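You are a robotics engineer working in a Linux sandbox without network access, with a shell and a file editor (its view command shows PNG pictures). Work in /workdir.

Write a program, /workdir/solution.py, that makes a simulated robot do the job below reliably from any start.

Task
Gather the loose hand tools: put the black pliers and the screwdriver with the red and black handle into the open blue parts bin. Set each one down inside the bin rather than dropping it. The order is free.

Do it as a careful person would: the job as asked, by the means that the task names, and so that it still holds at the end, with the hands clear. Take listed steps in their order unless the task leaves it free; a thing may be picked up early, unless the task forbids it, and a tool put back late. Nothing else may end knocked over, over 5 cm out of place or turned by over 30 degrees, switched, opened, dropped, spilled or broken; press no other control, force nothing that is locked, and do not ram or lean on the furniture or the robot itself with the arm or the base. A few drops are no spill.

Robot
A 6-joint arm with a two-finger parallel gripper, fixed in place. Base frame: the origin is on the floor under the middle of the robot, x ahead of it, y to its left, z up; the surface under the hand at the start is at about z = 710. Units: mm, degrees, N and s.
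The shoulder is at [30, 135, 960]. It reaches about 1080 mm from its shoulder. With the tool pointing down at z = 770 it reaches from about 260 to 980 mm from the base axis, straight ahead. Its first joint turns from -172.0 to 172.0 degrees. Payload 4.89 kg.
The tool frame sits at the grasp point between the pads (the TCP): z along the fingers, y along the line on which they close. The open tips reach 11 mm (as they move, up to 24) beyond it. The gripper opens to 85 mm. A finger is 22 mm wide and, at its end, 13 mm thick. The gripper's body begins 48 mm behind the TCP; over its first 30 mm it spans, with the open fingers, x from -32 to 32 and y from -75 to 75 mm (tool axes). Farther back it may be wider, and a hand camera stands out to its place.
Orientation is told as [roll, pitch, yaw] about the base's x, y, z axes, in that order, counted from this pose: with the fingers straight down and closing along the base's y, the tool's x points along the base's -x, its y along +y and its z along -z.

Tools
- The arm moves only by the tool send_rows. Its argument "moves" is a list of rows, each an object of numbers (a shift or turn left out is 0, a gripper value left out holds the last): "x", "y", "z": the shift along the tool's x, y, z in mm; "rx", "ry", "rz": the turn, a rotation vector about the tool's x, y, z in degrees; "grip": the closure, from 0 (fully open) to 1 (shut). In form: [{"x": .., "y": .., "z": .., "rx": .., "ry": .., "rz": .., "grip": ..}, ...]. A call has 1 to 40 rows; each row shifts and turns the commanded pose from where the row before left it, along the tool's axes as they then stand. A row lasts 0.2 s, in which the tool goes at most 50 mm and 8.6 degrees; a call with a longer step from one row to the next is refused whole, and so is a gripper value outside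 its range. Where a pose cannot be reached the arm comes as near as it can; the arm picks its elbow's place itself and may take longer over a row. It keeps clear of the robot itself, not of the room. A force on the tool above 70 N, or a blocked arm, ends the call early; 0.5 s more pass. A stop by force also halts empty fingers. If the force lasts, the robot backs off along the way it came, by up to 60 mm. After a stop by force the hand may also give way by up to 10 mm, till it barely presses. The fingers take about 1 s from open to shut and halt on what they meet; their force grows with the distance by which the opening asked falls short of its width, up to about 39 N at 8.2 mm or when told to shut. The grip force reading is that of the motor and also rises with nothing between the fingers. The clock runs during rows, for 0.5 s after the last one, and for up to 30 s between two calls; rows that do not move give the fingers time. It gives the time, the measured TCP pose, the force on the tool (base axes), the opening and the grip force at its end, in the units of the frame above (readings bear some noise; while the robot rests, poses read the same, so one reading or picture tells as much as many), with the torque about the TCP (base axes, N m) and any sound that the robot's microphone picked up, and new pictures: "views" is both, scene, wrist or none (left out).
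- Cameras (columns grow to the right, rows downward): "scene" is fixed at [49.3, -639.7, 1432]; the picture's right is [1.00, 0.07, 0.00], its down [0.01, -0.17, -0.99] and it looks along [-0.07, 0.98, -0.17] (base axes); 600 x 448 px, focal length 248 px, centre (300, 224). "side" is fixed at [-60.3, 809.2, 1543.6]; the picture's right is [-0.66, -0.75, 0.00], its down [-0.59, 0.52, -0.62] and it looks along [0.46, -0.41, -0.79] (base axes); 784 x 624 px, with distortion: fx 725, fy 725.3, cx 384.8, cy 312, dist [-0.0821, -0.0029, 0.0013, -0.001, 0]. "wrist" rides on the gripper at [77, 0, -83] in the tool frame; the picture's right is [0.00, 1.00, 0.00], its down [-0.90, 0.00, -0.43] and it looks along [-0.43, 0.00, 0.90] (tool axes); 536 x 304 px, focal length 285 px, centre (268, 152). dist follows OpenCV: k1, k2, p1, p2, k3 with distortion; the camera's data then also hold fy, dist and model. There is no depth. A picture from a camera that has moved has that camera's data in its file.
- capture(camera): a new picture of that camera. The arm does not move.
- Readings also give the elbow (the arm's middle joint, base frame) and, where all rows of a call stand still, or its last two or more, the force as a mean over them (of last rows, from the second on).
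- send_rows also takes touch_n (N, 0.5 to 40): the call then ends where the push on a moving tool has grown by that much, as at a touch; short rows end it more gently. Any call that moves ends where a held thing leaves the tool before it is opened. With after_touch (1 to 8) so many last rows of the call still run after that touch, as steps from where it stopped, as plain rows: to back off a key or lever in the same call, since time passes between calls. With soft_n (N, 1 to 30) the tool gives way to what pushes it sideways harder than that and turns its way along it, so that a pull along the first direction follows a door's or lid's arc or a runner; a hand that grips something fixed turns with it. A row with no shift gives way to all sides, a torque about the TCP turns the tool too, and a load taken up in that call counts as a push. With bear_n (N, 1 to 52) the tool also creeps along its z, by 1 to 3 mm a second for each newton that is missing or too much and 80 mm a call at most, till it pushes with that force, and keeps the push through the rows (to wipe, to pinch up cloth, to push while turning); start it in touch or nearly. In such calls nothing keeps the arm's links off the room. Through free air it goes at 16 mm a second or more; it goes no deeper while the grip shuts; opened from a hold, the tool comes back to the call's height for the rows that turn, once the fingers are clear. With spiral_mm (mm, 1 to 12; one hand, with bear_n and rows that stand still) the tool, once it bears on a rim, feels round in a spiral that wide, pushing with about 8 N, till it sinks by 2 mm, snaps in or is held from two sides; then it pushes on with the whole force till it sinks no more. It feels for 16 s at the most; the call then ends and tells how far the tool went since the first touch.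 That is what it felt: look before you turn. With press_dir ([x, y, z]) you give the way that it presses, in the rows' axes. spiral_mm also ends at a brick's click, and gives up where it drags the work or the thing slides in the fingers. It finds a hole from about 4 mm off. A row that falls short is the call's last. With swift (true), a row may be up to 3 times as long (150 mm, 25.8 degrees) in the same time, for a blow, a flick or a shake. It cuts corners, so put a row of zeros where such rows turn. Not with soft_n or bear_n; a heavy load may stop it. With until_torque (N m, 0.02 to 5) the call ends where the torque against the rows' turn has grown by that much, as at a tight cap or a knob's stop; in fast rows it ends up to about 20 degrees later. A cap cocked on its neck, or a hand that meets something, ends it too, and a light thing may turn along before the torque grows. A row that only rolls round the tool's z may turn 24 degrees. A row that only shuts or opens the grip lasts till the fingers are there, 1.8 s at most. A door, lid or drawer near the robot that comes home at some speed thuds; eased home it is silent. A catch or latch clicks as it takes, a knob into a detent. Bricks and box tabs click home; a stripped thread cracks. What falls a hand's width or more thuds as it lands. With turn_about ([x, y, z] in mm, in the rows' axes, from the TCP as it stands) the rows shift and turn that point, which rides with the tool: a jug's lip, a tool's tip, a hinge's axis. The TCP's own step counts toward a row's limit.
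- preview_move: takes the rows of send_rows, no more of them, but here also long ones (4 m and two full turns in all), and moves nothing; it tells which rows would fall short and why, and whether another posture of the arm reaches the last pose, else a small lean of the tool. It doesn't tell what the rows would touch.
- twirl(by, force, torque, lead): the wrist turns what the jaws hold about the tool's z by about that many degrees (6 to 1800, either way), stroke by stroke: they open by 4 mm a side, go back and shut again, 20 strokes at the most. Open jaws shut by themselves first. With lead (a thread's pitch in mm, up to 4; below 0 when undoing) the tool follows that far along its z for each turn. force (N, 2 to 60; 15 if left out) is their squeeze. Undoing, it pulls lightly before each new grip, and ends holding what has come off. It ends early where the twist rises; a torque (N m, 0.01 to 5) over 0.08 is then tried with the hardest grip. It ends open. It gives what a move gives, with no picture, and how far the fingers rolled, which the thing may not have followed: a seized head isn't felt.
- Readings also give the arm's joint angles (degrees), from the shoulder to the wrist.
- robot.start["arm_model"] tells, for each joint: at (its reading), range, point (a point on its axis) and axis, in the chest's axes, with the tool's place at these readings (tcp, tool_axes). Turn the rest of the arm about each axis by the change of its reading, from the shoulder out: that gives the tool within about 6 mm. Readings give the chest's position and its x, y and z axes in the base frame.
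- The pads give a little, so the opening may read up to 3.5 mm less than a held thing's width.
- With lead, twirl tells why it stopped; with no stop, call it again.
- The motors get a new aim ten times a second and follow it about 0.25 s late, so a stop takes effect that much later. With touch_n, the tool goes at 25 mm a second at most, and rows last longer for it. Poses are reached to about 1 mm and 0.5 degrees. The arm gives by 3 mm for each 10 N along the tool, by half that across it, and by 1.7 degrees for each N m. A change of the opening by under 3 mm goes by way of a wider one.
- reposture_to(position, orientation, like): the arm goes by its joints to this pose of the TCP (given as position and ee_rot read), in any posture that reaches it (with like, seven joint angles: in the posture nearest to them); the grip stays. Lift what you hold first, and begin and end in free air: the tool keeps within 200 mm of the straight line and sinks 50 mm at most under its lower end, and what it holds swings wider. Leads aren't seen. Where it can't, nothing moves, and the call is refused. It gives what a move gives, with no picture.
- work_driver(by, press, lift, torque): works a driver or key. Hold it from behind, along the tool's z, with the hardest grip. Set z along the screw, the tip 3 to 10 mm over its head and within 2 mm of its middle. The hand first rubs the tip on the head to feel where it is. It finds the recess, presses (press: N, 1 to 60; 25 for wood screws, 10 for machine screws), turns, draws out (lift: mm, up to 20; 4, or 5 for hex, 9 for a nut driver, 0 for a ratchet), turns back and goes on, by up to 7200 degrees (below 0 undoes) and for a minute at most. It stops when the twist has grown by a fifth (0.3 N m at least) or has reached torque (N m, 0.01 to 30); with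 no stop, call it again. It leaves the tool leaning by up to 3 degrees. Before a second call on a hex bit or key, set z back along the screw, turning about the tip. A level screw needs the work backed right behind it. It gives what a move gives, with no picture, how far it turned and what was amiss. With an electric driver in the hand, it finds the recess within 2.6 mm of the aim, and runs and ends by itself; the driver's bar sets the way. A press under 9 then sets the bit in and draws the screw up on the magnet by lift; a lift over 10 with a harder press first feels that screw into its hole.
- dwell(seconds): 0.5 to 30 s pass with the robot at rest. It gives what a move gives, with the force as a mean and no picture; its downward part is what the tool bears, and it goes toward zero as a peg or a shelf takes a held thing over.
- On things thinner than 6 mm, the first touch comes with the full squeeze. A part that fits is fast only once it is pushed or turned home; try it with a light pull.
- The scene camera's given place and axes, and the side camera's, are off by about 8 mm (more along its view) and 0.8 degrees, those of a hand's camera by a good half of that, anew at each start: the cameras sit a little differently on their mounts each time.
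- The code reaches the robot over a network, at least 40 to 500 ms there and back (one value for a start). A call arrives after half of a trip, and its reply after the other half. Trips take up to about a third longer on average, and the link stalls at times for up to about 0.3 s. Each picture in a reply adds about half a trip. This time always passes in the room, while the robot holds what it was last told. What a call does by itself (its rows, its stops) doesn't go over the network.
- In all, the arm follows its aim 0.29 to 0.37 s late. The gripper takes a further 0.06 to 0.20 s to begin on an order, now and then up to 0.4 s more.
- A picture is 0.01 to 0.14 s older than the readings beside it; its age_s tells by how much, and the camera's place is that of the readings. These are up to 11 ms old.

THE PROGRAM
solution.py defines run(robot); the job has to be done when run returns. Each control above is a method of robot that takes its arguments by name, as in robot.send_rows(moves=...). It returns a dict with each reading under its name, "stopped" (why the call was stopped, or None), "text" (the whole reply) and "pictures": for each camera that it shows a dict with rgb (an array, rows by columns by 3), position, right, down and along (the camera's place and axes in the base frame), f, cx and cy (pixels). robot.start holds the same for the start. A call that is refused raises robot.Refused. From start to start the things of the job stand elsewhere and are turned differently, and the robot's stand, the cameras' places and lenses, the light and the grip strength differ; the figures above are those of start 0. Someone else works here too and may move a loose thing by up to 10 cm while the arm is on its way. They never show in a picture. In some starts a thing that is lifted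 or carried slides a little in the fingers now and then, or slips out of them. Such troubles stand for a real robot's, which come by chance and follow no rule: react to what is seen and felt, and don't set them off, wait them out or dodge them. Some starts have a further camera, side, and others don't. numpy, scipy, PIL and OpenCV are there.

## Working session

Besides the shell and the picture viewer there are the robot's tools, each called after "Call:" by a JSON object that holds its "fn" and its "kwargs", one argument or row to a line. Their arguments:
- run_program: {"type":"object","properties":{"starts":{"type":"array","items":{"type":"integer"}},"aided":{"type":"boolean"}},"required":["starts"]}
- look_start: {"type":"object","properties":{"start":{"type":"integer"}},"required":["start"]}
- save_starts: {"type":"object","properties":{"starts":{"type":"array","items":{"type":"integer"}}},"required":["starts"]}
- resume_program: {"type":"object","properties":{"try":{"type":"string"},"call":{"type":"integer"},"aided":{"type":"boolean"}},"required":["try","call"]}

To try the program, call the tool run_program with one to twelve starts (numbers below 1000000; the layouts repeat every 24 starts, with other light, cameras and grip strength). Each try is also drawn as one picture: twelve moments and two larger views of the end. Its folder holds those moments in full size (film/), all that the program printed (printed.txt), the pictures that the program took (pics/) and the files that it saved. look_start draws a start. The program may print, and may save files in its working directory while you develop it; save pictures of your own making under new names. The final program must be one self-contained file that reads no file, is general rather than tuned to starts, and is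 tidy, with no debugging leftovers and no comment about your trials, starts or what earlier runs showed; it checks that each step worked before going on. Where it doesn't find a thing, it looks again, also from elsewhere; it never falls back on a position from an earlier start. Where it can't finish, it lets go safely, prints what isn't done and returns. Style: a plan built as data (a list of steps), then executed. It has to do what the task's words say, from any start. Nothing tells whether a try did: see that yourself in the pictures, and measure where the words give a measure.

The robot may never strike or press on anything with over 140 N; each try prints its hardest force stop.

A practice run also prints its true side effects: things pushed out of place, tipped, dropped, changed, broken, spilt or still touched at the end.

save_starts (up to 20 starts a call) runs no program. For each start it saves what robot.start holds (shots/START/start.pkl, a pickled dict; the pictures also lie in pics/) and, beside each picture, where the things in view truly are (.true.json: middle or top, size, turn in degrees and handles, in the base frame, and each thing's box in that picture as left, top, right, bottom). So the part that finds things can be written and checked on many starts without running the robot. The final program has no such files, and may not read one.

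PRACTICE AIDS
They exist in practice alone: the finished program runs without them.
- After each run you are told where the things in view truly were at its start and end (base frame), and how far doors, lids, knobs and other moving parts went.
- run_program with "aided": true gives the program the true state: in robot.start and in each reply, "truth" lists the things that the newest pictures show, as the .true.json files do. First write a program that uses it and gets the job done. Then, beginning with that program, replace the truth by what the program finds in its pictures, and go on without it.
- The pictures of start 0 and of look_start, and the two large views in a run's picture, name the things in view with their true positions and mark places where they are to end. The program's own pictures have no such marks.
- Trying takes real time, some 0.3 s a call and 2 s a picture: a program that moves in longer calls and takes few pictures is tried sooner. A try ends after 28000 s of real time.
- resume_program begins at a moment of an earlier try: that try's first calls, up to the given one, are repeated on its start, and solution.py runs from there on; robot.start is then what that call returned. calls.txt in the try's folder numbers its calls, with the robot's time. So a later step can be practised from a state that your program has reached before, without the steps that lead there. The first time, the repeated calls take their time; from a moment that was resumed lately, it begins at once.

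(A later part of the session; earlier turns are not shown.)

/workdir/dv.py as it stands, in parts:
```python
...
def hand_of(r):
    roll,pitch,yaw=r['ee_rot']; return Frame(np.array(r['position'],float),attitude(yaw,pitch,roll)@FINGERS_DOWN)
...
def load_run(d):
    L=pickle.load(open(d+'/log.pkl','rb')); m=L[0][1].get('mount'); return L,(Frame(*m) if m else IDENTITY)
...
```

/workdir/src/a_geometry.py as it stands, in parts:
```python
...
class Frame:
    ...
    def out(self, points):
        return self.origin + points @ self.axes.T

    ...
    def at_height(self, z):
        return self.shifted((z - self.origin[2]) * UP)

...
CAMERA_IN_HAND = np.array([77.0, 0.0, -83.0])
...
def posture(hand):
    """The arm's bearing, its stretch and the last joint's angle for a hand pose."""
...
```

```bash
cd /workdir && cat tr.py; grep -v "^ *\(fit_\|spot_\)" runs/022_start86/trace.txt | cut -c1-230 | sed -n 45,150p
```

```text
import sys,re
# tr.py run first last : compact trace
d=sys.argv[1]; a=int(sys.argv[2]) if len(sys.argv)>2 else 0; b=int(sys.argv[3]) if len(sys.argv)>3 else 999
from dv import *
L,_=load_run('runs/'+d); on=a==0
for l in open(f'runs/{d}/trace.txt'):
    l=l.rstrip(); m=re.match(r'(\d+) ',l)
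    if m:
        k=int(m[1]); on=a<=k<=b
        l=re.sub(r' (F|Tq) \[[^]]*\]','',l); l=re.sub(r'stopped in row (\d+): (the force on the tool ch.*)',r'TOUCH\1',l)
        t=L[k][1].get('truth')
        if t and 'PIC' in l: l+=' T:'+' '.join(f"{x['name'][6:9]}{[int(v) for v in x['centre']]}y{x['yaw']:.0f}t{x['tilt']}" for x in t if x['name'] in('black pliers','cross screwdriver'))
    if on:
        l=re.sub(r' \(\d+\.\ds\)| mount \[[^]]*\] \[[^]]*\]' if 'find_bin' not in l else '$^','',l).replace(', ',',').replace('.0,',',').replace('.0]',']').replace('np.float64','').replace('      ','  ').replace('search/','').replace('look_at/travel','look').replace('screwdriver','sd').replace('pliers','pl')
        print(l[:200])
40 set_down/line_up/line_up/carry 181.6 err [-0.9, -1.2, -1.8] [298.7, 757.5, 886.5] [5.3, -0.4, 65.1] F [-0.4, -0.1, -1.7] Tq [0.01, -0.05, 0.04] gap 13.0 26.2 j -3.9 PIC  
      best_placement tool [-11.0, -31.0, 12.6] [-5.0, 0.0, -5.0] hand [-22.6, -10.1, 33.7] [5.7, -2.1, 170.4] cost 2.1 (7.2s)
41 set_down/line_up/line_up 190.8 err [-0.3, -0.9, -1.5] [299.0, 756.3, 887.3] [5.8, -1.9, 65.1] F [0.1, 0.1, -2.1] Tq [-0.03, -0.03, 0.0] gap 13.0 25.2 j -4.2   
42 set_down/feel_down 197.6 err [-0.9, -0.8, 0.2] [298.1, 756.3, 752.9] [5.8, -1.9, 65.1] F [-0.1, 0.0, -2.4] Tq [0.01, -0.02, 0.02] gap 13.0 25.7 j -4.1   
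43 set_down/feel_down 200.0 err [0.2, -1.2, 0.0] [299.4, 755.9, 743.2] [5.8, -1.7, 65.0] F [-0.4, 0.8, -2.0] Tq [0.02, 0.01, -0.04] gap 13.0 25.8 j -4.1  stopped in row 8: the force on the tool changed by as much a 
44 set_down/rests_in_bin/view 201.3 err [0.3, -1.0, 0.4] [299.5, 756.1, 743.6] [5.8, -1.7, 65.0] F [0.3, -0.2, -2.7] Tq [0.04, -0.07, 0.01] gap 13.0 26.4 j -4.1 PIC  
45 set_down/let_go/set_gap 203.0 err [0.3, -1.0, 0.0] [299.5, 756.1, 743.2] [5.8, -2.2, 65.0] F [0.3, -0.6, -0.7] Tq [-0.01, 0.0, 0.02] gap 20.2 0.1 j -4.1   
46 set_down/let_go/rise 206.4 err [1.1, -0.9, 2.4] [300.9, 756.2, 1012.1] [5.8, -2.2, 65.0] F [1.1, -0.3, 0.8] Tq [0.01, 0.05, -0.02] gap 20.2 0.1 j -4.2   
47 find_tool/search/look_at/travel 210.5 err [-0.7, -1.8, 1.5] [262.9, 761.5, 1010.4] [0.2, 17.0, 141.9] F [-0.8, 0.7, -0.1] Tq [-0.01, -0.03, 0.0] gap 85.0 0.1 j -70.9 PIC  
48 find_tool/search/look_at/travel 217.3 err [-1.7, -3.8, 1.3] [59.0, 666.4, 1171.1] [0.2, 12.0, 90.3] F [-1.3, -0.4, 0.2] Tq [-0.01, 0.01, 0.0] gap 85.0 0.1 j -10.8 PIC  
49 find_tool/look_at/travel 222.9 err [0.8, -2.1, 2.5] [428.0, 521.9, 1010.5] [0.0, 17.1, 55.2] F [-0.1, -0.9, 0.4] Tq [0.04, 0.02, -0.01] gap 85.0 0.0 j -10.8 PIC  
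      best_grasp (-48, 0) sk 180 op 48 [-48.0, 0.0, 11.5] [0.0, 0.0, 180.0] cost 0.5 (0.8s)
50 reach_for/travel 230.8 err [0.1, -1.3, 0.7] [358.8, 470.0, 886.6] [0.1, -0.3, -174.2] F [-0.3, 0.1, 0.1] Tq [0.01, -0.04, 0.01] gap 48.0 0.0 j -142.2   
51 reach_for 236.3 err [2.5, -1.1, 1.2] [360.9, 469.8, 782.5] [0.1, -0.3, -174.2] F [-0.3, 0.9, -1.5] Tq [0.01, 0.02, 0.03] gap 48.0 0.0 j -142.4 PIC  
52 reach_for 238.0 err [2.0, -1.0, 1.1] [359.9, 470.0, 783.5] [0.1, -0.3, -174.2] F [-0.2, -0.4, -0.3] Tq [-0.01, 0.0, 0.01] gap 48.0 0.2 j -142.3   
53 reach_for/feel_down 241.1 err [2.0, -0.7, 1.2] [359.4, 470.0, 740.1] [0.1, -0.3, -174.2] F [-0.6, 0.1, -0.3] Tq [0.02, 0.03, -0.01] gap 48.0 0.1 j -142.2   
54 reach_for/feel_down 243.5 err [2.1, -0.3, 0.0] [359.3, 470.1, 731.3] [0.1, -0.3, -174.2] F [0.0, -0.6, -0.5] Tq [0.02, 0.0, 0.0] gap 48.0 0.1 j -142.2  stopped in row 8: the force on the tool changed by as much a 
55 reach_for 245.2 err [0.8, -0.4, -0.3] [357.9, 469.7, 736.6] [0.1, -0.3, -174.2] F [-0.2, -0.8, -0.5] Tq [-0.01, -0.05, 0.04] gap 48.0 0.2 j -142.2 PIC  
56 pick_up/set_gap 246.9 err [0.7, -0.5, -0.3] [357.8, 469.6, 736.6] [0.1, -0.3, -174.3] F [-0.1, -1.6, 0.1] Tq [0.03, -0.02, 0.0] gap 33.3 25.9 j -142.1   
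57 pick_up 250.4 err [1.3, -1.3, 1.5] [358.8, 468.8, 889.5] [0.1, -0.4, -174.2] F [0.5, 0.0, -1.3] Tq [0.0, 0.0, -0.01] gap 33.3 26.1 j -142.3 PIC  
58 set_down/line_up/lay/travel/rise 253.1 err [0.6, -2.1, -1.7] [358.4, 468.0, 1007.6] [0.1, -0.4, -174.2] F [0.3, -0.3, -0.2] Tq [0.0, 0.04, -0.02] gap 33.3 25.8 j -142.3   
59 set_down/line_up/lay/travel 256.6 err [0.0, 0.0, 0.0] [198.3, 553.2, 915.0] [0.0, 0.2, 135.8] F [0.2, -0.4, 1.0] Tq [0.0, -0.01, 0.0] gap 0.1 16.6 j -73.3  stopped in row 12: the held thing left the tool; the command 
RECOVER <run_path>.Slip: it slipped out of the fingers
60 find_tool/search/look_at/travel/rise 258.6 err [-0.0, 0.0, 1.2] [198.3, 553.2, 1011.0] [0.0, 0.2, 135.8] F [0.4, -0.2, -0.1] Tq [0.0, 0.03, -0.02] gap 0.1 17.3 j -73.3   
61 find_tool/search/look_at/travel 262.1 err [0.4, -0.5, -0.1] [210.7, 600.6, 1009.2] [0.1, 17.0, 76.0] F [0.0, -0.2, -0.3] Tq [0.01, -0.03, 0.02] gap 85.3 0.1 j -10.8 PIC  
62 find_tool/look_at/travel 265.2 err [0.0, -2.6, -0.1] [154.2, 554.2, 1009.5] [0.2, 17.0, 80.2] F [-0.3, 0.2, -0.9] Tq [0.02, -0.01, -0.02] gap 85.3 0.1 j -11.6 PIC  
      best_grasp (-48, 0) sk 180 op 48 [-48.0, 0.0, 11.5] [0.0, 0.0, 180.0] cost 0.8 (1.3s)
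63 reach_for/travel 273.2 err [0.1, 0.4, 1.2] [99.4, 503.1, 888.9] [0.1, 0.1, -171.3] F [-0.1, 0.6, -0.8] Tq [0.0, -0.02, -0.02] gap 48.1 0.0 j -118.5   
64 reach_for 278.9 err [1.2, -0.0, 0.8] [100.5, 502.1, 783.1] [0.1, 0.1, -171.3] F [-0.3, 0.2, -0.3] Tq [-0.01, 0.01, 0.0] gap 48.1 0.0 j -118.7 PIC  
65 reach_for 280.8 err [0.6, 1.3, 0.7] [98.4, 503.2, 783.4] [-0.1, 0.8, -171.3] F [-0.1, -0.4, 0.2] Tq [-0.05, 0.01, -0.02] gap 48.1 0.0 j -118.2   
66 reach_for/feel_down 283.9 err [-0.5, -0.9, 1.4] [97.3, 500.4, 740.4] [-0.1, 0.8, -171.3] F [0.0, 0.2, -0.6] Tq [0.0, 0.02, 0.0] gap 48.1 0.1 j -118.2   
67 reach_for/feel_down 286.2 err [0.1, -0.9, 0.0] [98.3, 500.9, 731.5] [0.0, 0.7, -171.3] F [0.6, -0.4, -0.2] Tq [0.0, 0.03, -0.03] gap 48.1 0.1 j -118.2  stopped in row 8: the force on the tool changed by as much a 
68 reach_for 287.9 err [0.2, -1.3, -0.1] [98.5, 500.7, 737.0] [-0.1, 0.8, -171.3] F [-0.6, 1.2, -0.5] Tq [-0.01, 0.02, 0.03] gap 48.1 0.0 j -118.2 PIC  
69 pick_up/set_gap 289.6 err [0.2, -1.3, -0.1] [98.5, 500.7, 737.0] [-0.1, 0.8, -171.3] F [0.3, 0.1, 0.3] Tq [-0.02, -0.02, -0.02] gap 33.5 25.6 j -118.2   
70 pick_up 293.1 err [-1.1, -0.3, 0.1] [97.2, 501.7, 888.0] [-0.1, 0.7, -171.3] F [-0.9, -0.3, -0.9] Tq [-0.04, 0.05, 0.0] gap 33.2 25.9 j -118.1 PIC  
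71 set_down/line_up/lay/travel/rise 295.8 err [0.5, -0.8, 0.4] [98.8, 501.2, 1010.2] [-0.1, 0.7, -171.3] F [-0.3, -0.3, -0.7] Tq [-0.02, 0.03, 0.0] gap 33.2 25.9 j -118.3   
72 set_down/line_up/lay/travel 299.0 err [0.4, -2.8, 0.3] [259.1, 573.2, 917.9] [-30.1, -3.4, 165.8] F [-0.5, -0.8, -1.2] Tq [-0.01, 0.02, -0.02] gap 33.2 25.3 j -109.2   
73 set_down/line_up/lay/feel_down 307.3 err [0.9, 1.8, 0.0] [259.5, 578.6, 743.1] [-30.0, -3.3, 165.8] F [0.6, 0.2, 0.9] Tq [-0.03, -0.01, -0.03] gap 32.0 25.8 j -108.9  stopped in row 38: the force on the tool changed by as much 
74 set_down/line_up/lay/let_go/set_gap 308.5 err [1.1, 1.8, 0.7] [259.7, 578.6, 743.8] [-30.0, -3.3, 165.8] F [0.4, 1.0, 1.6] Tq [0.01, 0.01, 0.0] gap 39.3 0.1 j -108.9   
75 set_down/line_up/lay/let_go/rise 312.0 err [0.2, 1.4, -0.6] [258.8, 578.2, 1008.9] [-30.0, -3.3, 165.8] F [1.0, -0.6, 0.0] Tq [-0.04, 0.02, -0.02] gap 39.3 0.1 j -108.9   
76 set_down/line_up/shove/travel 314.6 err [1.7, 0.6, 1.1] [250.3, 541.0, 889.0] [-10.0, 0.0, 164.5] F [-0.3, -0.6, 0.2] Tq [-0.02, 0.0, 0.04] gap 0.0 20.1 j -108.5   
77 set_down/line_up/shove 321.6 err [1.3, 1.2, 0.4] [249.4, 541.7, 742.7] [-10.0, 0.0, 164.5] F [-1.2, -0.7, 0.1] Tq [0.01, 0.0, -0.02] gap 0.0 19.7 j -108.4   
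78 set_down/line_up/shove 326.5 err [0.6, 2.3, 0.2] [255.8, 568.6, 742.5] [-10.0, 0.0, 164.5] F [-1.0, -0.3, -0.1] Tq [0.0, -0.03, 0.02] gap 0.0 19.5 j -107.4   
79 set_down/line_up/shove 327.9 err [0.5, 2.9, 0.0] [248.6, 542.7, 742.4] [-10.0, 0.0, 164.5] F [0.2, -0.1, 0.1] Tq [-0.01, 0.02, 0.01] gap 0.0 20.2 j -108.3   
80 set_down/line_up/shove/rise 331.4 err [2.6, 2.0, 0.6] [250.7, 541.8, 1010.2] [-10.0, 0.0, 164.5] F [0.4, 0.0, 0.4] Tq [-0.01, -0.01, -0.01] gap 0.0 20.4 j -108.5   
INJECT screwdriver wall True
RECOVER <run_path>.Slip: injected
81 find_tool/search/look_at/travel 336.0 err [1.9, 3.0, -0.5] [325.9, 612.4, 1009.0] [-0.1, 16.8, 66.8] F [-0.4, -0.5, 0.4] Tq [0.02, 0.01, -0.01] gap 85.3 0.0 j -10.2 PIC  
      best_grasp None (1.3s)
      best_stroke [251.8, 596.4, 765.0] [0.0, -20.0, 64.7] [-14.5, -30.7, -0.0] (0.0s)
82 choose_grasp/roll/travel 351.3 err [1.8, 2.6, 0.9] [252.0, 596.5, 888.7] [0.0, -20.0, 65.0] F [-0.5, 0.5, 0.1] Tq [0.06, 0.0, 0.03] gap 0.2 20.9 j -5.7   
83 choose_grasp/roll/feel_down 357.4 err [1.9, 2.0, 0.1] [252.0, 595.9, 772.7] [0.0, -20.0, 65.0] F [-0.2, -0.5, -0.3] Tq [0.04, -0.04, -0.01] gap 0.2 20.6 j -5.7   
84 choose_grasp/roll/feel_down 359.6 err [2.1, 2.1, 0.0] [252.1, 596.2, 765.6] [0.1, -20.0, 65.0] F [0.7, 0.0, 0.5] Tq [-0.02, -0.02, 0.04] gap 0.2 21.4 j -5.7  stopped in row 8: the force on the tool changed by as much a 
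85 choose_grasp/roll 361.1 err [1.3, 2.7, 3.7] [251.3, 596.8, 765.3] [0.3, -20.0, 65.0] F [-4.1, -2.2, 7.6] Tq [-0.07, 0.13, -0.01] gap 0.2 21.1 j -5.7   
86 choose_grasp/roll 364.7 err [1.1, 3.3, 0.9] [236.6, 566.6, 762.5] [0.0, -20.0, 65.0] F [-0.4, 0.8, -0.8] Tq [0.01, 0.02, 0.02] gap 0.2 21.1 j -5.9   
87 choose_grasp/find_tool/search/look_at/travel/rise 368.0 err [4.3, 3.1, 0.4] [239.8, 566.4, 1009.0] [0.0, -20.0, 65.0] F [-0.3, -0.3, -0.4] Tq [-0.04, -0.01, -0.02] gap 0.2 21.2 j -6.2   
88 choose_grasp/find_tool/search/look_at/travel 370.4 err [3.7, 3.5, 0.6] [327.8, 624.0, 1009.5] [-0.1, 16.9, 67.0] F [-0.4, -0.2, 0.7] Tq [0.01, 0.01, -0.03] gap 85.1 0.1 j -10.1 PIC  
      best_grasp None (1.6s)
      best_stroke [250.4, 594.1, 765.4] [0.0, -15.0, 64.9] [-14.4, -30.8, -0.0] (0.0s)
89 choose_grasp/roll/travel 383.6 err [2.4, 2.8, -0.1] [249.8, 593.7, 886.9] [0.2, -15.0, 64.9] F [0.1, -0.8, -0.1] Tq [0.0, -0.03, 0.01] gap 0.0 21.3 j -5.5   
90 choose_grasp/roll/feel_down 389.4 err [1.4, 2.0, -0.3] [249.1, 593.1, 772.7] [0.2, -15.0, 64.9] F [-0.3, -0.9, 0.1] Tq [0.04, 0.02, 0.0] gap 0.0 20.7 j -5.5   
91 choose_grasp/roll/feel_down 392.1 err [1.3, 1.6, 0.0] [249.5, 593.0, 763.9] [0.2, -15.0, 64.9] F [-0.1, -1.8, 0.6] Tq [0.02, 0.0, 0.01] gap 0.0 21.0 j -5.5  stopped in row 10: the force on the tool changed by as much  
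92 choose_grasp/roll 393.6 err [1.2, 1.9, 3.8] [249.4, 593.3, 763.7] [0.4, -15.2, 64.9] F [-3.7, -0.3, 9.5] Tq [0.04, 0.14, 0.03] gap 0.0 20.6 j -5.6   
93 choose_grasp/roll 397.2 err [1.1, 2.7, 3.3] [234.9, 563.3, 763.2] [0.4, -15.3, 65.0] F [-3.8, -2.0, 9.7] Tq [0.15, 0.03, 0.06] gap 0.0 21.0 j -6.0   
94 choose_grasp/find_tool/search/look_at/travel/rise 400.7 err [1.1, 0.8, -0.5] [234.9, 561.4, 1007.1] [0.2, -15.0, 64.9] F [-0.4, -1.2, -0.3] Tq [0.01, 0.0, 0.01] gap 0.0 20.7 j -5.9   
95 choose_grasp/find_tool/search/look_at/travel 403.1 err [1.5, 2.6, 0.8] [324.0, 619.0, 1009.5] [0.0, 17.1, 67.3] F [0.2, 0.1, -0.2] Tq [-0.01, 0.0, 0.0] gap 84.7 0.1 j -10.3 PIC  
96 choose_grasp/find_tool/look_at/travel 417.9 err [2.2, 2.1, -0.9] [286.7, 550.2, 1007.9] [0.2, 3.2, 68.0] F [0.1, 0.4, 0.4] Tq [0.0, -0.01, 0.03] gap 84.7 0.0 j -13.2 PIC  
97 choose_grasp/find_tool/look_at/travel 422.1 err [1.4, 1.5, -1.1] [207.7, 629.8, 1008.5] [0.1, 31.0, 138.0] F [-0.2, 0.1, -0.6] Tq [0.03, -0.01, 0.0] gap 84.7 0.2 j -59.5 PIC  
98 choose_grasp/find_tool/look_at/travel 428.7 err [1.8, 3.7, -1.3] [397.9, 554.4, 1008.8] [0.1, 30.9, -2.1] F [-0.1, -0.1, -0.3] Tq [0.0, -0.02, -0.01] gap 84.7 0.0 j 37.0 PIC  
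      best_grasp (-48, 0) sk 180 op 48 [-36.6, -6.1, 19.7] [-15.0, -30.0, 180.0] cost 16.5 (0.8s)
99 reach_for/travel 437.3 err [1.7, 2.0, -0.6] [260.0, 562.2, 887.9] [-14.7, -31.6, 156.4] F [-0.3, 0.6, -0.1] Tq [0.0, -0.02, 0.0] gap 47.9 0.0 j -108.0   
100 reach_for 442.8 err [1.5, 2.7, -1.4] [259.8, 563.1, 786.4] [-14.7, -31.6, 156.4] F [0.2, -0.3, 0.2] Tq [0.01, 0.04, -0.03] gap 47.9 0.0 j -107.9 PIC  
101 reach_for 444.8 err [0.9, 2.9, -0.2] [258.7, 564.4, 790.8] [-14.7, -33.1, 156.3] F [-0.2, 0.4, -0.2] Tq [-0.06, 0.0, 0.01] gap 47.9 0.1 j -108.2   
102 reach_for/feel_down 447.9 err [1.9, 2.8, -1.8] [259.9, 564.2, 747.4] [-14.7, -33.1, 156.3] F [-0.7, 0.3, 0.2] Tq [0.04, 0.03, 0.0] gap 47.9 0.2 j -108.3   
103 reach_for/feel_down 450.1 err [2.1, 2.7, 0.0] [259.9, 564.0, 740.1] [-14.6, -33.1, 156.3] F [0.3, -0.2, -0.4] Tq [0.0, -0.01, 0.01] gap 47.9 0.0 j -108.3  stopped in row 8: the force on the tool changed by as much a 
104 reach_for 451.8 err [3.0, 2.1, -0.2] [260.6, 563.4, 743.4] [-14.7, -33.1, 156.3] F [-0.1, 0.6, 0.4] Tq [-0.02, -0.02, -0.01] gap 47.9 0.0 j -108.5 PIC  
105 pick_up/set_gap 453.9 err [3.0, 2.1, -0.2] [260.6, 563.4, 743.4] [-14.7, -33.1, 156.3] F [0.3, -0.1, 1.0] Tq [0.01, -0.01, -0.02] gap 30.6 26.3 j -108.5   
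106 pick_up 457.1 err [2.1, 2.2, -1.6] [259.5, 562.6, 886.3] [-14.7, -33.1, 156.3] F [0.1, -0.1, -0.1] Tq [-0.01, 0.02, 0.02] gap 30.6 26.2 j -108.5 PIC  
107 set_down/line_up/lay/travel/rise 461.5 err [3.1, 1.5, -0.1] [260.5, 561.9, 1010.4] [-14.7, -33.1, 156.3] F [-0.1, 0.4, -1.2] Tq [-0.02, 0.05, 0.03] gap 30.6 25.7 j -108.6   
108 set_down/line_up/lay/travel 464.2 err [0.0, 0.0, 0.0] [263.8, 581.8, 1010.0] [21.2, -18.9, 95.3] F [-0.2, -0.1, -0.1] Tq [-0.02, 0.0, -0.02] gap 0.0 20.9 j -52.9  stopped in row 10: the held thing left the tool; the command 
RECOVER <run_path>.Slip: it slipped out of the fingers
109 find_tool/search/look_at/travel 467.5 err [0.3, 0.5, 0.5] [280.4, 628.9, 1010.3] [0.0, 16.8, 70.6] F [0.5, -0.2, 0.4] Tq [-0.01, -0.01, -0.01] gap 85.2 0.0 j -9.9 PIC  
110 find_tool/search/look_at/travel 474.2 err [-0.2, -0.9, 0.5] [272.7, 532.2, 1128.2] [0.2, 17.2, -79.5] F [-0.6, 0.5, 0.7] Tq [0.01, 0.01, 0.0] gap 85.2 0.0 j 129.7 PIC  
111 find_tool/search/look_at/travel 482.1 err [0.8, -0.2, -0.6] [60.8, 669.3, 1169.6] [-0.2, 11.8, 89.4] F [-0.1, -0.2, 0.0] Tq [-0.02, -0.02, -0.02] gap 85.2 0.0 j -10.0 PIC  
112 find_tool/search/look_at/travel 485.4 err [1.4, -3.4, -2.1] [61.1, 466.2, 1165.9] [-0.1, 16.8, 89.7] F [0.3, 0.2, -0.9] Tq [-0.02, 0.03, -0.02] gap 85.2 0.0 j -13.7 PIC  
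113 find_tool/look_at/travel 489.4 err [-3.2, -1.8, 0.6] [213.1, 411.8, 1011.3] [0.0, 16.8, 69.1] F [0.4, 0.7, -1.2] Tq [0.02, 0.01, -0.01] gap 85.2 0.0 j -14.2 PIC  
      best_grasp (-64, 0) sk 180 op 48 [-62.9, -0.0, 12.3] [0.0, -5.0, 180.0] cost 6.9 (0.9s)
114 reach_for/travel 496.1 err [7.0, 10.9, 120.8] [151.5, 350.9, 1008.9] [2.9, -5.1, -171.6] F [0.7, 0.4, 0.1] Tq [0.03, 0.01, 0.0] gap 48.5 0.1 j -135.9   
RECOVER <run_path>.Setback: the hand did not get where it was sent
115 find_tool/search/look_at/travel 501.0 err [27.0, -4.6, 118.7] [215.9, 413.3, 1010.4] [0.1, 16.9, 69.2] F [-0.4, 0.6, 0.6] Tq [-0.02, -0.01, -0.02] gap 85.5 0.0 j -14.5 PIC  
      best_grasp (-48, 0) sk 180 op 48 [-46.9, -0.0, 12.4] [0.0, -5.0, 180.0] cost 5.2 (0.5s)
116 reach_for/travel 508.3 err [10.4, 7.4, 243.4] [160.8, 349.2, 1010.0] [1.5, -5.4, -162.6] F [1.1, -0.3, 0.1] Tq [0.0, -0.02, 0.01] gap 48.6 0.0 j -146.5   
RECOVER <run_path>.Setback: the hand did not get where it was sent
117 find_tool/search/look_at/travel 513.4 err [43.3, -12.4, 238.7] [217.8, 410.4, 1010.0] [-0.3, 17.0, 69.0] F [-0.4, 0.0, -0.3] Tq [0.01, 0.01, 0.02] gap 85.5 0.1 j -14.5 PIC  
      best_grasp (-48, 0) sk 180 op 48 [-40.0, -0.0, 13.9] [0.0, -30.0, 180.0] cost 5.8 (0.6s)
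118 reach_for/travel 522.1 err [14.8, -2.3, 243.0] [164.3, 349.2, 887.7] [0.2, -30.0, -154.3] F [0.6, 0.4, -0.6] Tq [0.02, 0.01, -0.03] gap 48.3 0.2 j -163.2   
119 reach_for 527.5 err [16.8, -10.0, 244.2] [163.0, 348.4, 786.5] [0.2, -30.0, -154.3] F [-0.2, 0.6, 0.5] Tq [-0.01, 0.02, 0.02] gap 48.3 0.0 j -163.1 PIC  
120 reach_for 529.3 err [17.7, -11.3, 243.3] [166.1, 349.9, 786.4] [0.1, -30.8, -154.8] F [0.4, 0.0, -0.3] Tq [0.01, 0.02, 0.01] gap 48.3 0.0 j -163.2   
121 reach_for/feel_down 532.4 err [21.1, -14.7, 242.9] [168.3, 349.8, 742.8] [0.1, -30.8, -154.8] F [0.0, 0.3, 0.2] Tq [-0.02, 0.01, 0.02] gap 48.3 0.0 j -163.4   
122 reach_for/feel_down 534.9 err [21.3, -16.0, 0.0] [167.4, 349.5, 733.8] [0.1, -30.8, -154.8] F [0.2, 0.3, 0.4] Tq [0.05, -0.02, -0.03] gap 48.3 0.0 j -163.4  stopped in row 9: the force on the tool changed by as much a 
123 reach_for 536.7 err [21.9, -16.2, -0.2] [167.9, 349.1, 738.9] [0.1, -30.8, -154.8] F [-0.5, -0.4, 0.2] Tq [-0.03, 0.01, 0.02] gap 48.3 0.0 j -163.4 PIC  
124 pick_up/set_gap 538.7 err [21.9, -16.3, -0.2] [167.9, 349.0, 738.9] [0.2, -30.8, -154.8] F [0.1, -0.2, 0.3] Tq [0.0, 0.03, -0.01] gap 32.9 25.9 j -163.4   
125 pick_up 542.2 err [15.8, -5.0, 0.1] [166.7, 349.8, 887.6] [0.1, -30.9, -154.8] F [0.1, -0.2, -1.2] Tq [-0.03, 0.03, 0.01] gap 32.9 25.8 j -163.3 PIC  
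      best_placement tool [3.0, 8.0, 19.5] [5.0, 0.0, -10.0] hand [-37.7, 13.6, 32.3] [-5.8, -29.9, 172.2] cost 0.5 (5.4s)
126 set_down/line_up/line_up/carry 554.8 err [210.5, -31.5, -30.6] [324.5, 762.7, 889.1] [-5.9, -29.7, 66.5] F [-0.3, 0.1, -0.5] Tq [0.01, 0.02, -0.03] gap 31.9 25.4 j -3.5 PIC  
      best_placement tool [2.0, 16.0, 18.8] [10.0, 7.0, -5.0] hand [-41.7, 17.1, 37.4] [-11.9, -34.3, 179.3] cost 1.7 (4.2s)
```

View /workdir/runs/022_start86/film.png

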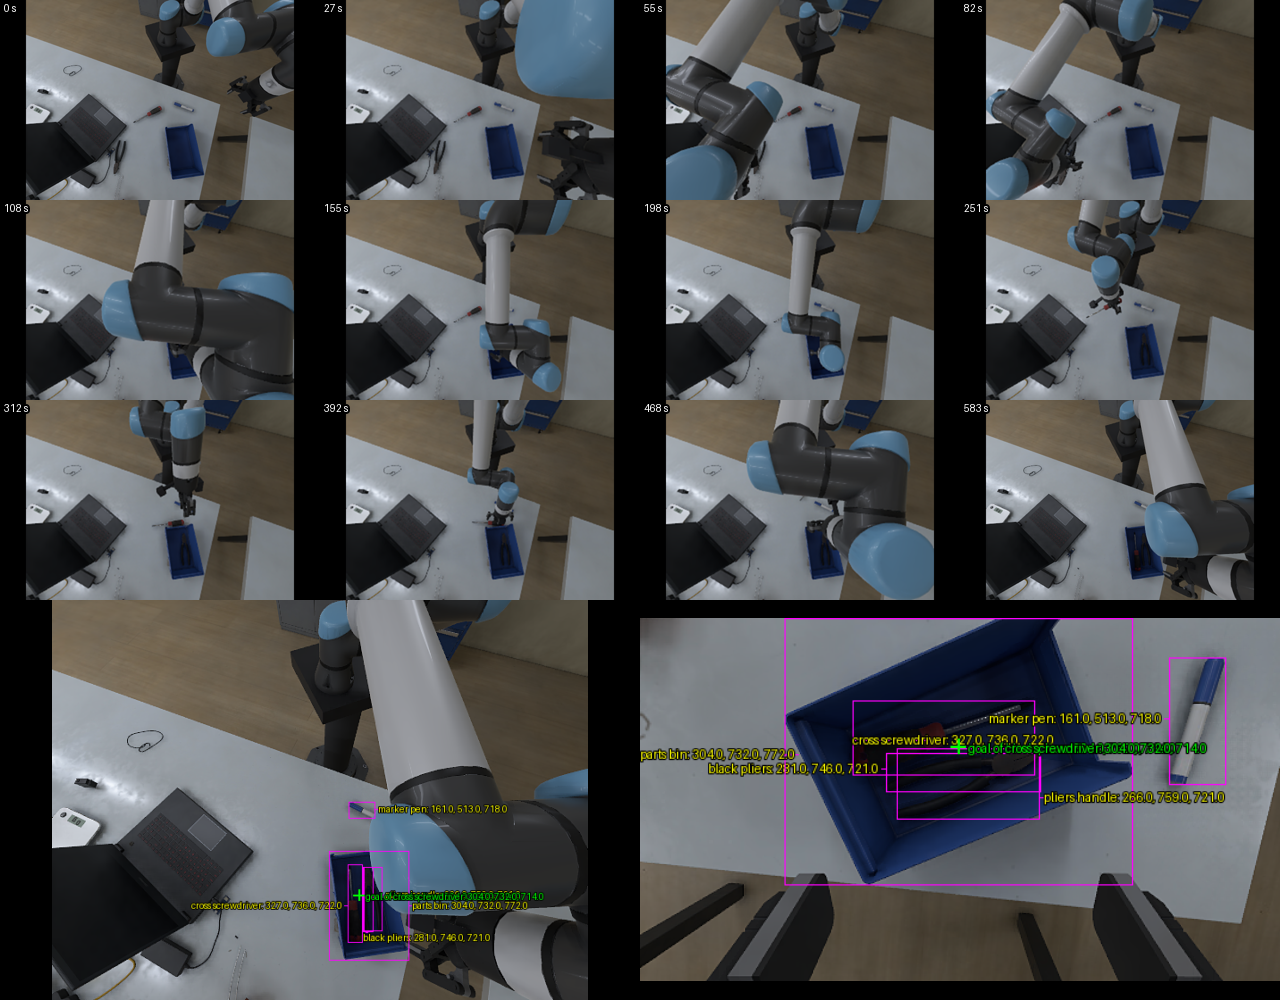

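```bash
cd /workdir && cat > /tmp/t.py <<'EOF'
import sys; sys.path.insert(0,'/workdir')
from dv import *
L,m=load_run('runs/022_start86')
for k in (114,116,118):
    print(L[k][1]['text'][:900]); h=hand_of(L[k][1]); print(posture(h),posture(h.at_height(888)),h.out(CAMERA_IN_HAND)); print()
import glob
rows=[]
for d in sorted(glob.glob('runs/0[012]*')):
    if not os.path.exists(d+'/log.pkl') or d<'runs/009': continue
    try: L,m=load_run(d)
    except Exception as e: continue
    for tag,r in L[1:]:
        if 'position' in r and r['position'][2]<900:
            h=hand_of(r); rows.append((round(posture(h)[1]),round(posture(h)[2]),d[5:],tag,r['position'],r['ee_rot']))
rows.sort()
for r in rows[:25]: print(r)
EOF
python /tmp/t.py; grep -l "did not get where" runs/*/printed.txt
```

```text
clock: 496.1
position: [151.5, 350.9, 1008.9]
ee_rot: [2.9, -5.1, -171.6]
contact_force: [0.7, 0.4, 0.1]
ft_torque: [0.03, 0.01, 0.0]
finger_gap: 48.5
finger_force: 0.1
joint angles: [52.7, -16.1, 0.0, 122.2, 100.4, 88.6, -135.9]
elbow: [-16.2, -88.7, 1367.9]
out of reach, approached as far as the arm can: row 18 (row 18: the arm would meet the robot's body; short by 6.0 mm and 7.0 degrees)
joints allow a turn about the tool's z of: [310.0, -40.0]
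chest position: [0.1, 0.1, 959.9]
chest axes: [[1.0, 0.0, 0.0], [0.0, 1.0, 0.0], [0.0, 0.0, 1.0]]
(52.638093718467445, np.float64(395.88035871822), -135.96408919301254) (52.638093718467445, np.float64(314.5035825818895), -135.96408919301254) [ 234.   367.3 1084.6]

clock: 508.3
position: [160.8, 349.2, 1010.0]
ee_rot: [1.5, -5.4, -162.6]
contact_force: [1.1, -0.3, 0.1]
ft_torque: [0.0, -0.02, 0.01]
finger_gap: 48.6
finger_force: 0.0
joint angles: [51.0, -16.3, 0.0, 122.3, 100.7, 88.3, -146.5]
elbow: [-20.0, -85.8, 1364.2]
out of reach, approached as far as the arm can: row 19 (row 19: the arm would meet the robot's body; short by 4.0 mm and 7.0 degrees)
joints allow a turn about the tool's z of: [320.0, -20.0]
chest position: [0.1, 0.1, 959.9]
chest axes: [[1.0, 0.0, 0.0], [0.0, 1.0, 0.0], [0.0, 0.0, 1.0]]
(51.01604167555251, np.float64(395.62018659812685), -146.53547098608325) (51.01604167555251, np.float64(313.3166227399958), -146.53547098608325) [ 240.8  376.5 1085.4]

clock: 522.1
position: [164.3, 349.2, 887.7]
ee_rot: [0.2, -30.0, -154.3]
contact_force: [0.6, 0.4, -0.6]
mean force: [0.23, 0.21, -0.65]
ft_torque: [0.02, 0.01, -0.03]
finger_gap: 48.3
finger_force: 0.2
joint angles: [45.0, 4.9, 0.0, 122.5, 98.8, 80.7, -163.2]
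elbow: [83.1, 33.3, 1384.9]
joints allow a turn about the tool's z of: [330.0, -10.0]
chest position: [0.1, 0.1, 959.9]
chest axes: [[1.0, 0.0, 0.0], [0.0, 1.0, 0.0], [0.0, 0.0, 1.0]]
(44.99680266742949, np.float64(393.67518596504635), -163.14108240835276) (44.99680266742949, np.float64(393.8164184280385), -163.14108240835276) [261.7 396.4 921.1]

(196, -51, '020_start91', 'pick_up', [315.4, 379.9, 886.0], [8.7, -46.4, 71.7])
(234, -147, '016_start79', 'pick_up/set_gap', [264.5, 252.9, 738.9], [-0.2, -14.9, 166.0])
(234, -147, '016_start79', 'reach_for', [264.6, 253.1, 738.9], [-0.2, -14.9, 166.0])
(234, -147, '016_start79', 'reach_for/feel_down', [264.3, 253.0, 743.1], [-0.2, -14.9, 166.0])
(234, -147, '016_start79', 'reach_for/feel_down', [264.8, 252.8, 733.4], [-0.1, -14.9, 166.0])
(235, -147, '013_start55', 'pick_up/set_gap', [265.2, 252.1, 738.4], [0.0, -14.9, 166.1])
(235, -147, '013_start55', 'reach_for', [265.3, 252.2, 738.2], [0.0, -14.9, 166.1])
(235, -147, '013_start55', 'reach_for/feel_down', [264.8, 252.9, 741.9], [0.0, -14.9, 166.1])
(235, -147, '013_start55', 'reach_for/feel_down', [265.5, 252.5, 733.4], [0.0, -14.9, 166.1])
(236, -95, '022_start91', 'pick_up', [301.2, 397.7, 762.1], [-19.8, -30.4, 128.3])
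(237, -158, '009_start7', 'reach_for/feel_down', [312.5, 190.7, 733.4], [-0.1, -15.1, 164.4])
(238, -158, '009_start7', 'pick_up/set_gap', [312.3, 192.3, 738.3], [-0.1, -15.1, 164.4])
(238, -158, '009_start7', 'reach_for', [312.4, 192.4, 738.3], [-0.1, -15.1, 164.4])
(239, -158, '009_start7', 'reach_for/feel_down', [312.6, 191.4, 742.7], [-0.1, -15.1, 164.4])
(239, -42, '020_start91', 'reach_for', [326.8, 429.2, 846.6], [8.7, -46.4, 71.7])
(242, -97, '020_start91', 'pick_up', [304.3, 399.6, 760.0], [-20.3, -30.2, 130.7])
(242, -42, '020_start91', 'pick_up/set_gap', [326.9, 428.6, 803.5], [8.7, -46.7, 71.8])
(242, -42, '020_start91', 'reach_for/feel_down', [326.9, 429.1, 806.1], [8.7, -46.4, 71.7])
(242, -41, '020_start91', 'reach_for', [327.6, 433.5, 845.6], [8.4, -46.9, 71.9])
(243, -42, '020_start91', 'reach_for', [326.7, 429.1, 801.0], [8.7, -46.4, 71.7])
(244, -147, '016_start79', 'reach_for', [263.0, 252.7, 785.8], [-0.2, -14.9, 166.0])
(245, -147, '016_start79', 'reach_for', [264.0, 252.3, 786.8], [-0.2, -14.9, 166.0])
(245, -42, '020_start91', 'reach_for/feel_down', [326.6, 429.3, 788.3], [8.7, -46.4, 71.7])
(246, -147, '009_start7', 'reach_for', [265.0, 250.9, 785.5], [0.1, -15.1, 165.9])
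(246, -41, '020_start91', 'reach_for/travel', [328.6, 432.9, 887.6], [8.4, -46.9, 71.9])
runs/008_start1/printed.txt
runs/008_start5/printed.txt
runs/008_start8/printed.txt
runs/016_start81/printed.txt
runs/022_start86/printed.txt
```

```bash
cd /workdir && python tr.py 022_start92 24 62 | grep -v "^  *\(spot_\|fit_bin\)" | awk '!(/fit_tool/ && /sup 0\.[0-5]/ && prev ~ /fit_tool/){print} {prev=$0}' | cut -c1-190 | head -150
```

```text
24 set_down/line_up/lay/feel_down 98.6 err [0.2,2.8,-0.4] [97.4,776.9,814.5] [0.5,-1.1,-13.2] gap 13.1 29.6 j 90.8
25 set_down/line_up/lay/feel_down 101.5 err [1,2.2,0.2] [98.4,775.6,804.1] [0.4,-1,-13.2] gap 13.1 29.8 j 90.7
26 set_down/line_up/lay/let_go/set_gap 103.5 err [1,2.3,-0.3] [98.4,775.7,803.6] [0.4,-1,-13.2] gap 20.5 0.0 j 90.7
27 set_down/line_up/lay/let_go/rise 106.6 err [1.1,3.1,-1.6] [98.5,776.5,1008.5] [0.3,-1,-13.2] gap 20.5 0.0 j 90.7
INJECT pl lean True
RECOVER <run_path>.Slip: injected
28 find_tool/look 112.9 err [1.2,2.4,-0.1] [63.8,775.3,1010.5] [-0.1,17,156.4] gap 85.3 0.1 j -70.9 PIC T:pli[143,759,756]y171t26 scr[368,394,725]y-77t0
  fit_tool pl [142,752.4,720.9] [0,0,-8.1] sp 8.8 sup 0.79 inhand [7.4,-9.8,-300.6] [4.6,16.4,-163.9]
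29 find_tool/look 122.5 err [2,3.2,0.5] [147.9,769.8,1010.9] [-0.1,17,150] gap 85.3 0.0 j -70.7 PIC T:pli[143,759,756]y171t26 scr[368,394,725]y-77t0
  fit_tool pl [137,753.6,721] [0,0,-8.2] sp 7.3 sup 0.78 inhand [86,20,-276.9] [6.4,15.8,-157.3]
  best_grasp (-14,17.4) sk -6 op 20 [-13.4,17.3,21.8] [10,0,-9.7] cost 30.3
30 reach_for/travel 131.2 err [0.8,1.8,-0.1] [125.6,771.6,887.8] [10.1,-0.2,-17.8] gap 20.0 0.1 j 93.1
31 reach_for 136.9 err [2.1,3.2,0] [127.1,773.5,775.2] [9.9,-0.2,-17.8] gap 20.0 0.1 j 93.0 PIC TOUCH25 T:pli[144,760,755]y170t25 scr[368,394,725]y-77t0
RECOVER <run_path>.Setback: something is in the hand's way
32 recover/recover/rise 139.4 err [1.3,3.1,0.1] [126.3,773.4,887.9] [10.1,-0.2,-17.8] gap 20.0 0.1 j 93.1
33 find_tool/look/rise 141.6 err [0.8,2.7,-0.1] [125.8,773,1009.7] [10.1,-0.2,-17.8] gap 20.0 0.0 j 93.2
34 find_tool/look 147.9 err [1.8,2.7,0.2] [147.5,768.9,1010.1] [0.2,17.2,150.2] gap 84.9 0.0 j -70.8 PIC T:pli[144,761,755]y170t25 scr[368,394,725]y-77t0
  fit_tool pl [138.1,755.3,720.9] [-0,0,-9] sp 9.6 sup 0.76 inhand [86.8,15.5,-275.9] [6.5,16,-158.3]
  fit_tool pl [138.1,755.3,720.9] [-0,0,-9] sp 9.6 sup 0.76 inhand [86.8,15.5,-275.9] [6.5,16,-158.3]
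  best_grasp (-14,-17.4) sk 6 op 20 [-6.9,-16.8,23.7] [-10,15,10.8] cost 39.1
35 reach_for/travel 163.7 err [3.9,2.1,1.1] [131.1,739.1,888.9] [-10,14.8,2] gap 19.5 0.0 j 66.2
36 reach_for 169.6 err [4.3,4.2,0] [130.6,741.4,773.2] [-10,14.8,2] gap 19.5 0.5 j 66.3 PIC TOUCH25 T:pli[145,763,755]y169t25 scr[368,394,725]y-77t0
RECOVER <run_path>.Setback: something is in the hand's way
37 recover/recover/rise 172.0 err [3.7,3.4,0.5] [130,740.6,888.3] [-10,14.8,2] gap 19.5 0.1 j 66.3
38 find_tool/look/rise 174.3 err [4,4.8,0.1] [130.3,742,1009.8] [-10,14.8,2] gap 19.5 0.0 j 66.3
39 find_tool/look 180.3 err [3.2,3.9,0] [147.4,769.5,1009.7] [0.1,17.2,150] gap 85.3 0.1 j -70.6 PIC T:pli[145,763,755]y169t25 scr[368,394,725]y-77t0
  fit_tool pl [138.9,756.2,720.9] [0,0,-9.6] sp 10.6 sup 0.75 inhand [86,15.3,-275.7] [6.2,16.1,-158.7]
  fit_tool pl [138.9,756.2,720.9] [0,0,-9.6] sp 10.6 sup 0.75 inhand [86,15.3,-275.7] [6.2,16.1,-158.7]
  best_grasp (-14,-17.4) sk 6 op 20 [-6.8,-17.2,23.7] [-10,15,11.3] cost 44.5
  best_stroke None
40 reach_for/travel 195.6 err [4.6,3.8,0.8] [130.5,740.3,888.5] [-9.8,14.8,2] gap 19.7 0.0 j 66.3
41 reach_for 201.5 err [4.7,3.7,1.3] [130.2,740.2,774.6] [-9.8,14.8,2] gap 19.7 0.0 j 66.3 PIC T:pli[145,763,755]y169t25 scr[368,394,725]y-77t0
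  fit_tool pl [142.1,756.8,723.3] [0.1,-0.3,-13] sp 13.2 sup 0.28 inhand [25.2,23.9,-43] [13.6,-11.8,-17.7]
RECOVER <run_path>.Setback: it is no longer where it was seen
42 recover/recover/rise 204.1 err [4.9,3.2,1.5] [130.4,739.7,888.6] [-9.8,14.8,2] gap 19.7 0.2 j 66.3
43 find_tool/look/rise 206.4 err [5,3.1,0.5] [130.5,739.6,1009.3] [-9.8,14.8,2] gap 19.7 0.0 j 66.3
44 find_tool/look 212.5 err [4,3.8,1.9] [147.3,769.7,1010.9] [-0.1,17,150.2] gap 85.1 0.0 j -70.9 PIC T:pli[145,763,755]y169t25 scr[368,394,725]y-77t0
  fit_tool pl [139.4,756.3,720.9] [0,0,-8.9] sp 10.4 sup 0.75 inhand [84.9,16,-277.2] [6.1,15.9,-158.2]
  fit_tool pl [139.4,756.3,720.9] [0,0,-8.9] sp 10.4 sup 0.75 inhand [84.9,16,-277.2] [6.1,15.9,-158.2]
  best_grasp (-14,-17.4) sk 6 op 20 [-6.8,-17.1,23.7] [-10,15,11.2] cost 43.8
  best_stroke None
45 reach_for/travel 227.8 err [7.1,4.4,2.3] [132.8,741.3,888.9] [-10,14.7,2.6] gap 19.7 0.1 j 65.7
46 reach_for 233.7 err [5,3.5,1.4] [129.6,740.1,773.4] [-9.8,14.6,2.6] gap 20.1 0.4 j 65.9 PIC T:pli[145,763,755]y169t25 scr[368,394,725]y-77t0
  fit_tool pl [145.1,755.3,720.5] [-0,-0,-11.4] sp 10.5 sup 0.12 inhand [28.9,22.3,-44] [13.3,-11.5,-16.6]
RECOVER <run_path>.Setback: it is no longer where it was seen
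47 recover/recover/rise 236.6 err [4.2,2.8,0.7] [128.8,739.4,887] [-10,14.6,2.6] gap 19.7 0.1 j 66.0
48 find_tool/look/rise 238.9 err [4.3,3.7,1] [128.9,740.3,1009.6] [-10,14.6,2.6] gap 19.7 0.1 j 66.0
49 find_tool/look 244.8 err [4,3.2,0.7] [147.2,769,1009.4] [0,17.2,150.2] gap 84.8 0.0 j -70.8 PIC T:pli[145,763,755]y169t25 scr[368,394,725]y-77t0
  fit_tool pl [138.9,756.3,721] [0,0,-9.8] sp 10.7 sup 0.75 inhand [86.1,15.1,-275.3] [6.1,16.1,-159.1]
  fit_tool pl [138.9,756.3,721] [0,0,-9.8] sp 10.7 sup 0.75 inhand [86.1,15.1,-275.3] [6.1,16.1,-159.1]
  best_grasp (-14,-17.4) sk 6 op 20 [-6.7,-17.3,23.7] [-10,15,11.4] cost 45.0
  best_stroke None
50 reach_for/travel 259.9 err [3.5,3,-0.5] [128.5,740,886.4] [-9.9,14.6,2] gap 20.3 0.0 j 66.5
51 reach_for 265.8 err [4.6,2.4,0.7] [129.9,739.6,774] [-9.9,14.6,2] gap 20.3 0.0 j 66.4 PIC T:pli[145,763,755]y169t25 scr[368,394,725]y-77t0
  fit_tool pl [142.5,756.5,723.5] [0,-0.1,-12.5] sp 14.3 sup 0.26 inhand [25.5,24.1,-42] [13.5,-11.5,-17.2]
RECOVER <run_path>.Setback: it is no longer where it was seen
52 recover/recover/rise 268.5 err [4.3,1.8,1.7] [129.6,739,889] [-9.9,14.6,2] gap 20.3 0.0 j 66.4
53 find_tool/look/rise 270.8 err [2.9,2.1,1.5] [128.2,739.3,1010.4] [-9.9,14.6,2] gap 20.3 0.1 j 66.5
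54 find_tool/look 276.9 err [3.7,2.5,0.4] [147.9,769.5,1009] [-0.1,17.4,150] gap 85.3 0.0 j -70.5 PIC T:pli[145,763,755]y169t25 scr[368,394,725]y-77t0
  fit_tool pl [138.9,756.6,721] [-0,0,-9.5] sp 10.7 sup 0.72 inhand [87.4,16.1,-274.4] [6.2,16.3,-158.6]
  fit_tool pl [141.1,755.5,750.6] [2.3,10.1,-8.5] sp 8.0 sup 0.92 inhand [76.2,15.9,-246.8] [9.2,26.2,-156.4]
  fit_tool pl [140.5,755.6,754.1] [1.5,4,-8.8] sp 8.2 sup 0.92 inhand [75.7,16.2,-243.4] [8,20.2,-157.4]
  fit_tool pl [142,755.4,751] [2,14.6,-8.3] sp 7.6 sup 0.94 inhand [75.3,15.6,-246.7] [9.2,30.7,-155.5]
  fit_tool pl [140.1,755.5,758.7] [1.7,-0.5,-8.9] sp 8.2 sup 0.89 inhand [74.6,16.4,-238.9] [8,15.7,-158]
  fit_tool pl [144.4,755.1,755] [-1.2,22,-8.1] sp 6.6 sup 0.86 inhand [72,14.6,-243.6] [6.8,38,-154]
  fit_tool pl [139.8,755.5,763.3] [0.5,-4.7,-8.9] sp 8.2 sup 0.89 inhand [73.5,16.6,-234.4] [6.7,11.6,-158.6]
  fit_tool pl [138.9,756.6,721] [-0,0,-9.5] sp 10.7 sup 0.72 inhand [87.4,16.1,-274.4] [6.2,16.3,-158.6]
  fit_tool pl [141.1,755.5,750.6] [2.3,10.1,-8.5] sp 8.0 sup 0.92 inhand [76.2,15.9,-246.8] [9.2,26.2,-156.4]
  fit_tool pl [140.5,755.6,754.1] [1.5,4,-8.8] sp 8.2 sup 0.92 inhand [75.7,16.2,-243.4] [8,20.2,-157.4]
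  fit_tool pl [142,755.4,751] [2,14.6,-8.3] sp 7.6 sup 0.94 inhand [75.3,15.6,-246.7] [9.2,30.7,-155.5]
  fit_tool pl [140.1,755.5,758.7] [1.7,-0.5,-8.9] sp 8.2 sup 0.89 inhand [74.6,16.4,-238.9] [8,15.7,-158]
  fit_tool pl [144.4,755.1,755] [-1.2,22,-8.1] sp 6.6 sup 0.86 inhand [72,14.6,-243.6] [6.8,38,-154]
  fit_tool pl [139.8,755.5,763.3] [0.5,-4.7,-8.9] sp 8.2 sup 0.89 inhand [73.5,16.6,-234.4] [6.7,11.6,-158.6]
55 find_tool/look 297.4 err [2.9,1.7,0.8] [140.5,747.5,1009.8] [-0.2,3,84.1] gap 85.3 0.0 j -10.2 PIC T:pli[145,763,755]y169t25 scr[368,394,725]y-77t0
56 find_tool/look 301.6 err [3.2,0.7,0] [42.3,781.7,1009] [-5.5,29.5,151.1] gap 85.3 0.0 j -60.1 PIC T:pli[145,763,755]y169t25 scr[368,394,725]y-77t0
57 find_tool/look 309.8 err [3.3,2.8,1.6] [217.5,677.9,1010.9] [0.1,30.9,-46] gap 85.3 0.1 j 103.2 PIC T:pli[145,763,755]y169t25 scr[368,394,725]y-77t0
  fit_tool pl [144.5,754.5,755.2] [0.7,23,-8.3] sp 6.5 sup 0.88 inhand [40.5,0.2,-273.8] [-17.7,-2.1,34.3]
  best_grasp (-4,0) sk 0 op 59 [-4,0,15.9] [0,0,0] cost 14.0
58 reach_for/travel 315.3 err [4.8,2.6,1] [148.5,754.5,887.9] [0.8,22.7,-8] gap 59.2 0.1 j 73.2
59 reach_for 320.2 err [4,1.7,1.2] [147,753.4,800.7] [0.8,22.7,-8] gap 59.2 0.0 j 73.2 PIC T:pli[145,763,755]y169t25 scr[368,394,725]y-77t0
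  fit_tool pl [143.3,753.5,754.4] [0.8,21.8,-8.1] sp 7.2 sup 0.89 inhand [14.5,-1.1,-44.2] [0.1,-0.9,-0.1]
60 reach_for 322.1 err [4.4,2.1,1.5] [145.9,753,800] [0.9,21.6,-8] gap 59.2 0.1 j 73.8
61 reach_for/feel_down 324.4 err [4.8,1.1,0.6] [146.1,752,774.3] [0.9,21.6,-8] gap 59.2 0.0 j 73.7
62 reach_for/feel_down 328.0 err [4.6,2.4,0.8] [145.6,753.7,756.7] [0.9,21.6,-8] gap 59.2 0.1 j 73.8
```

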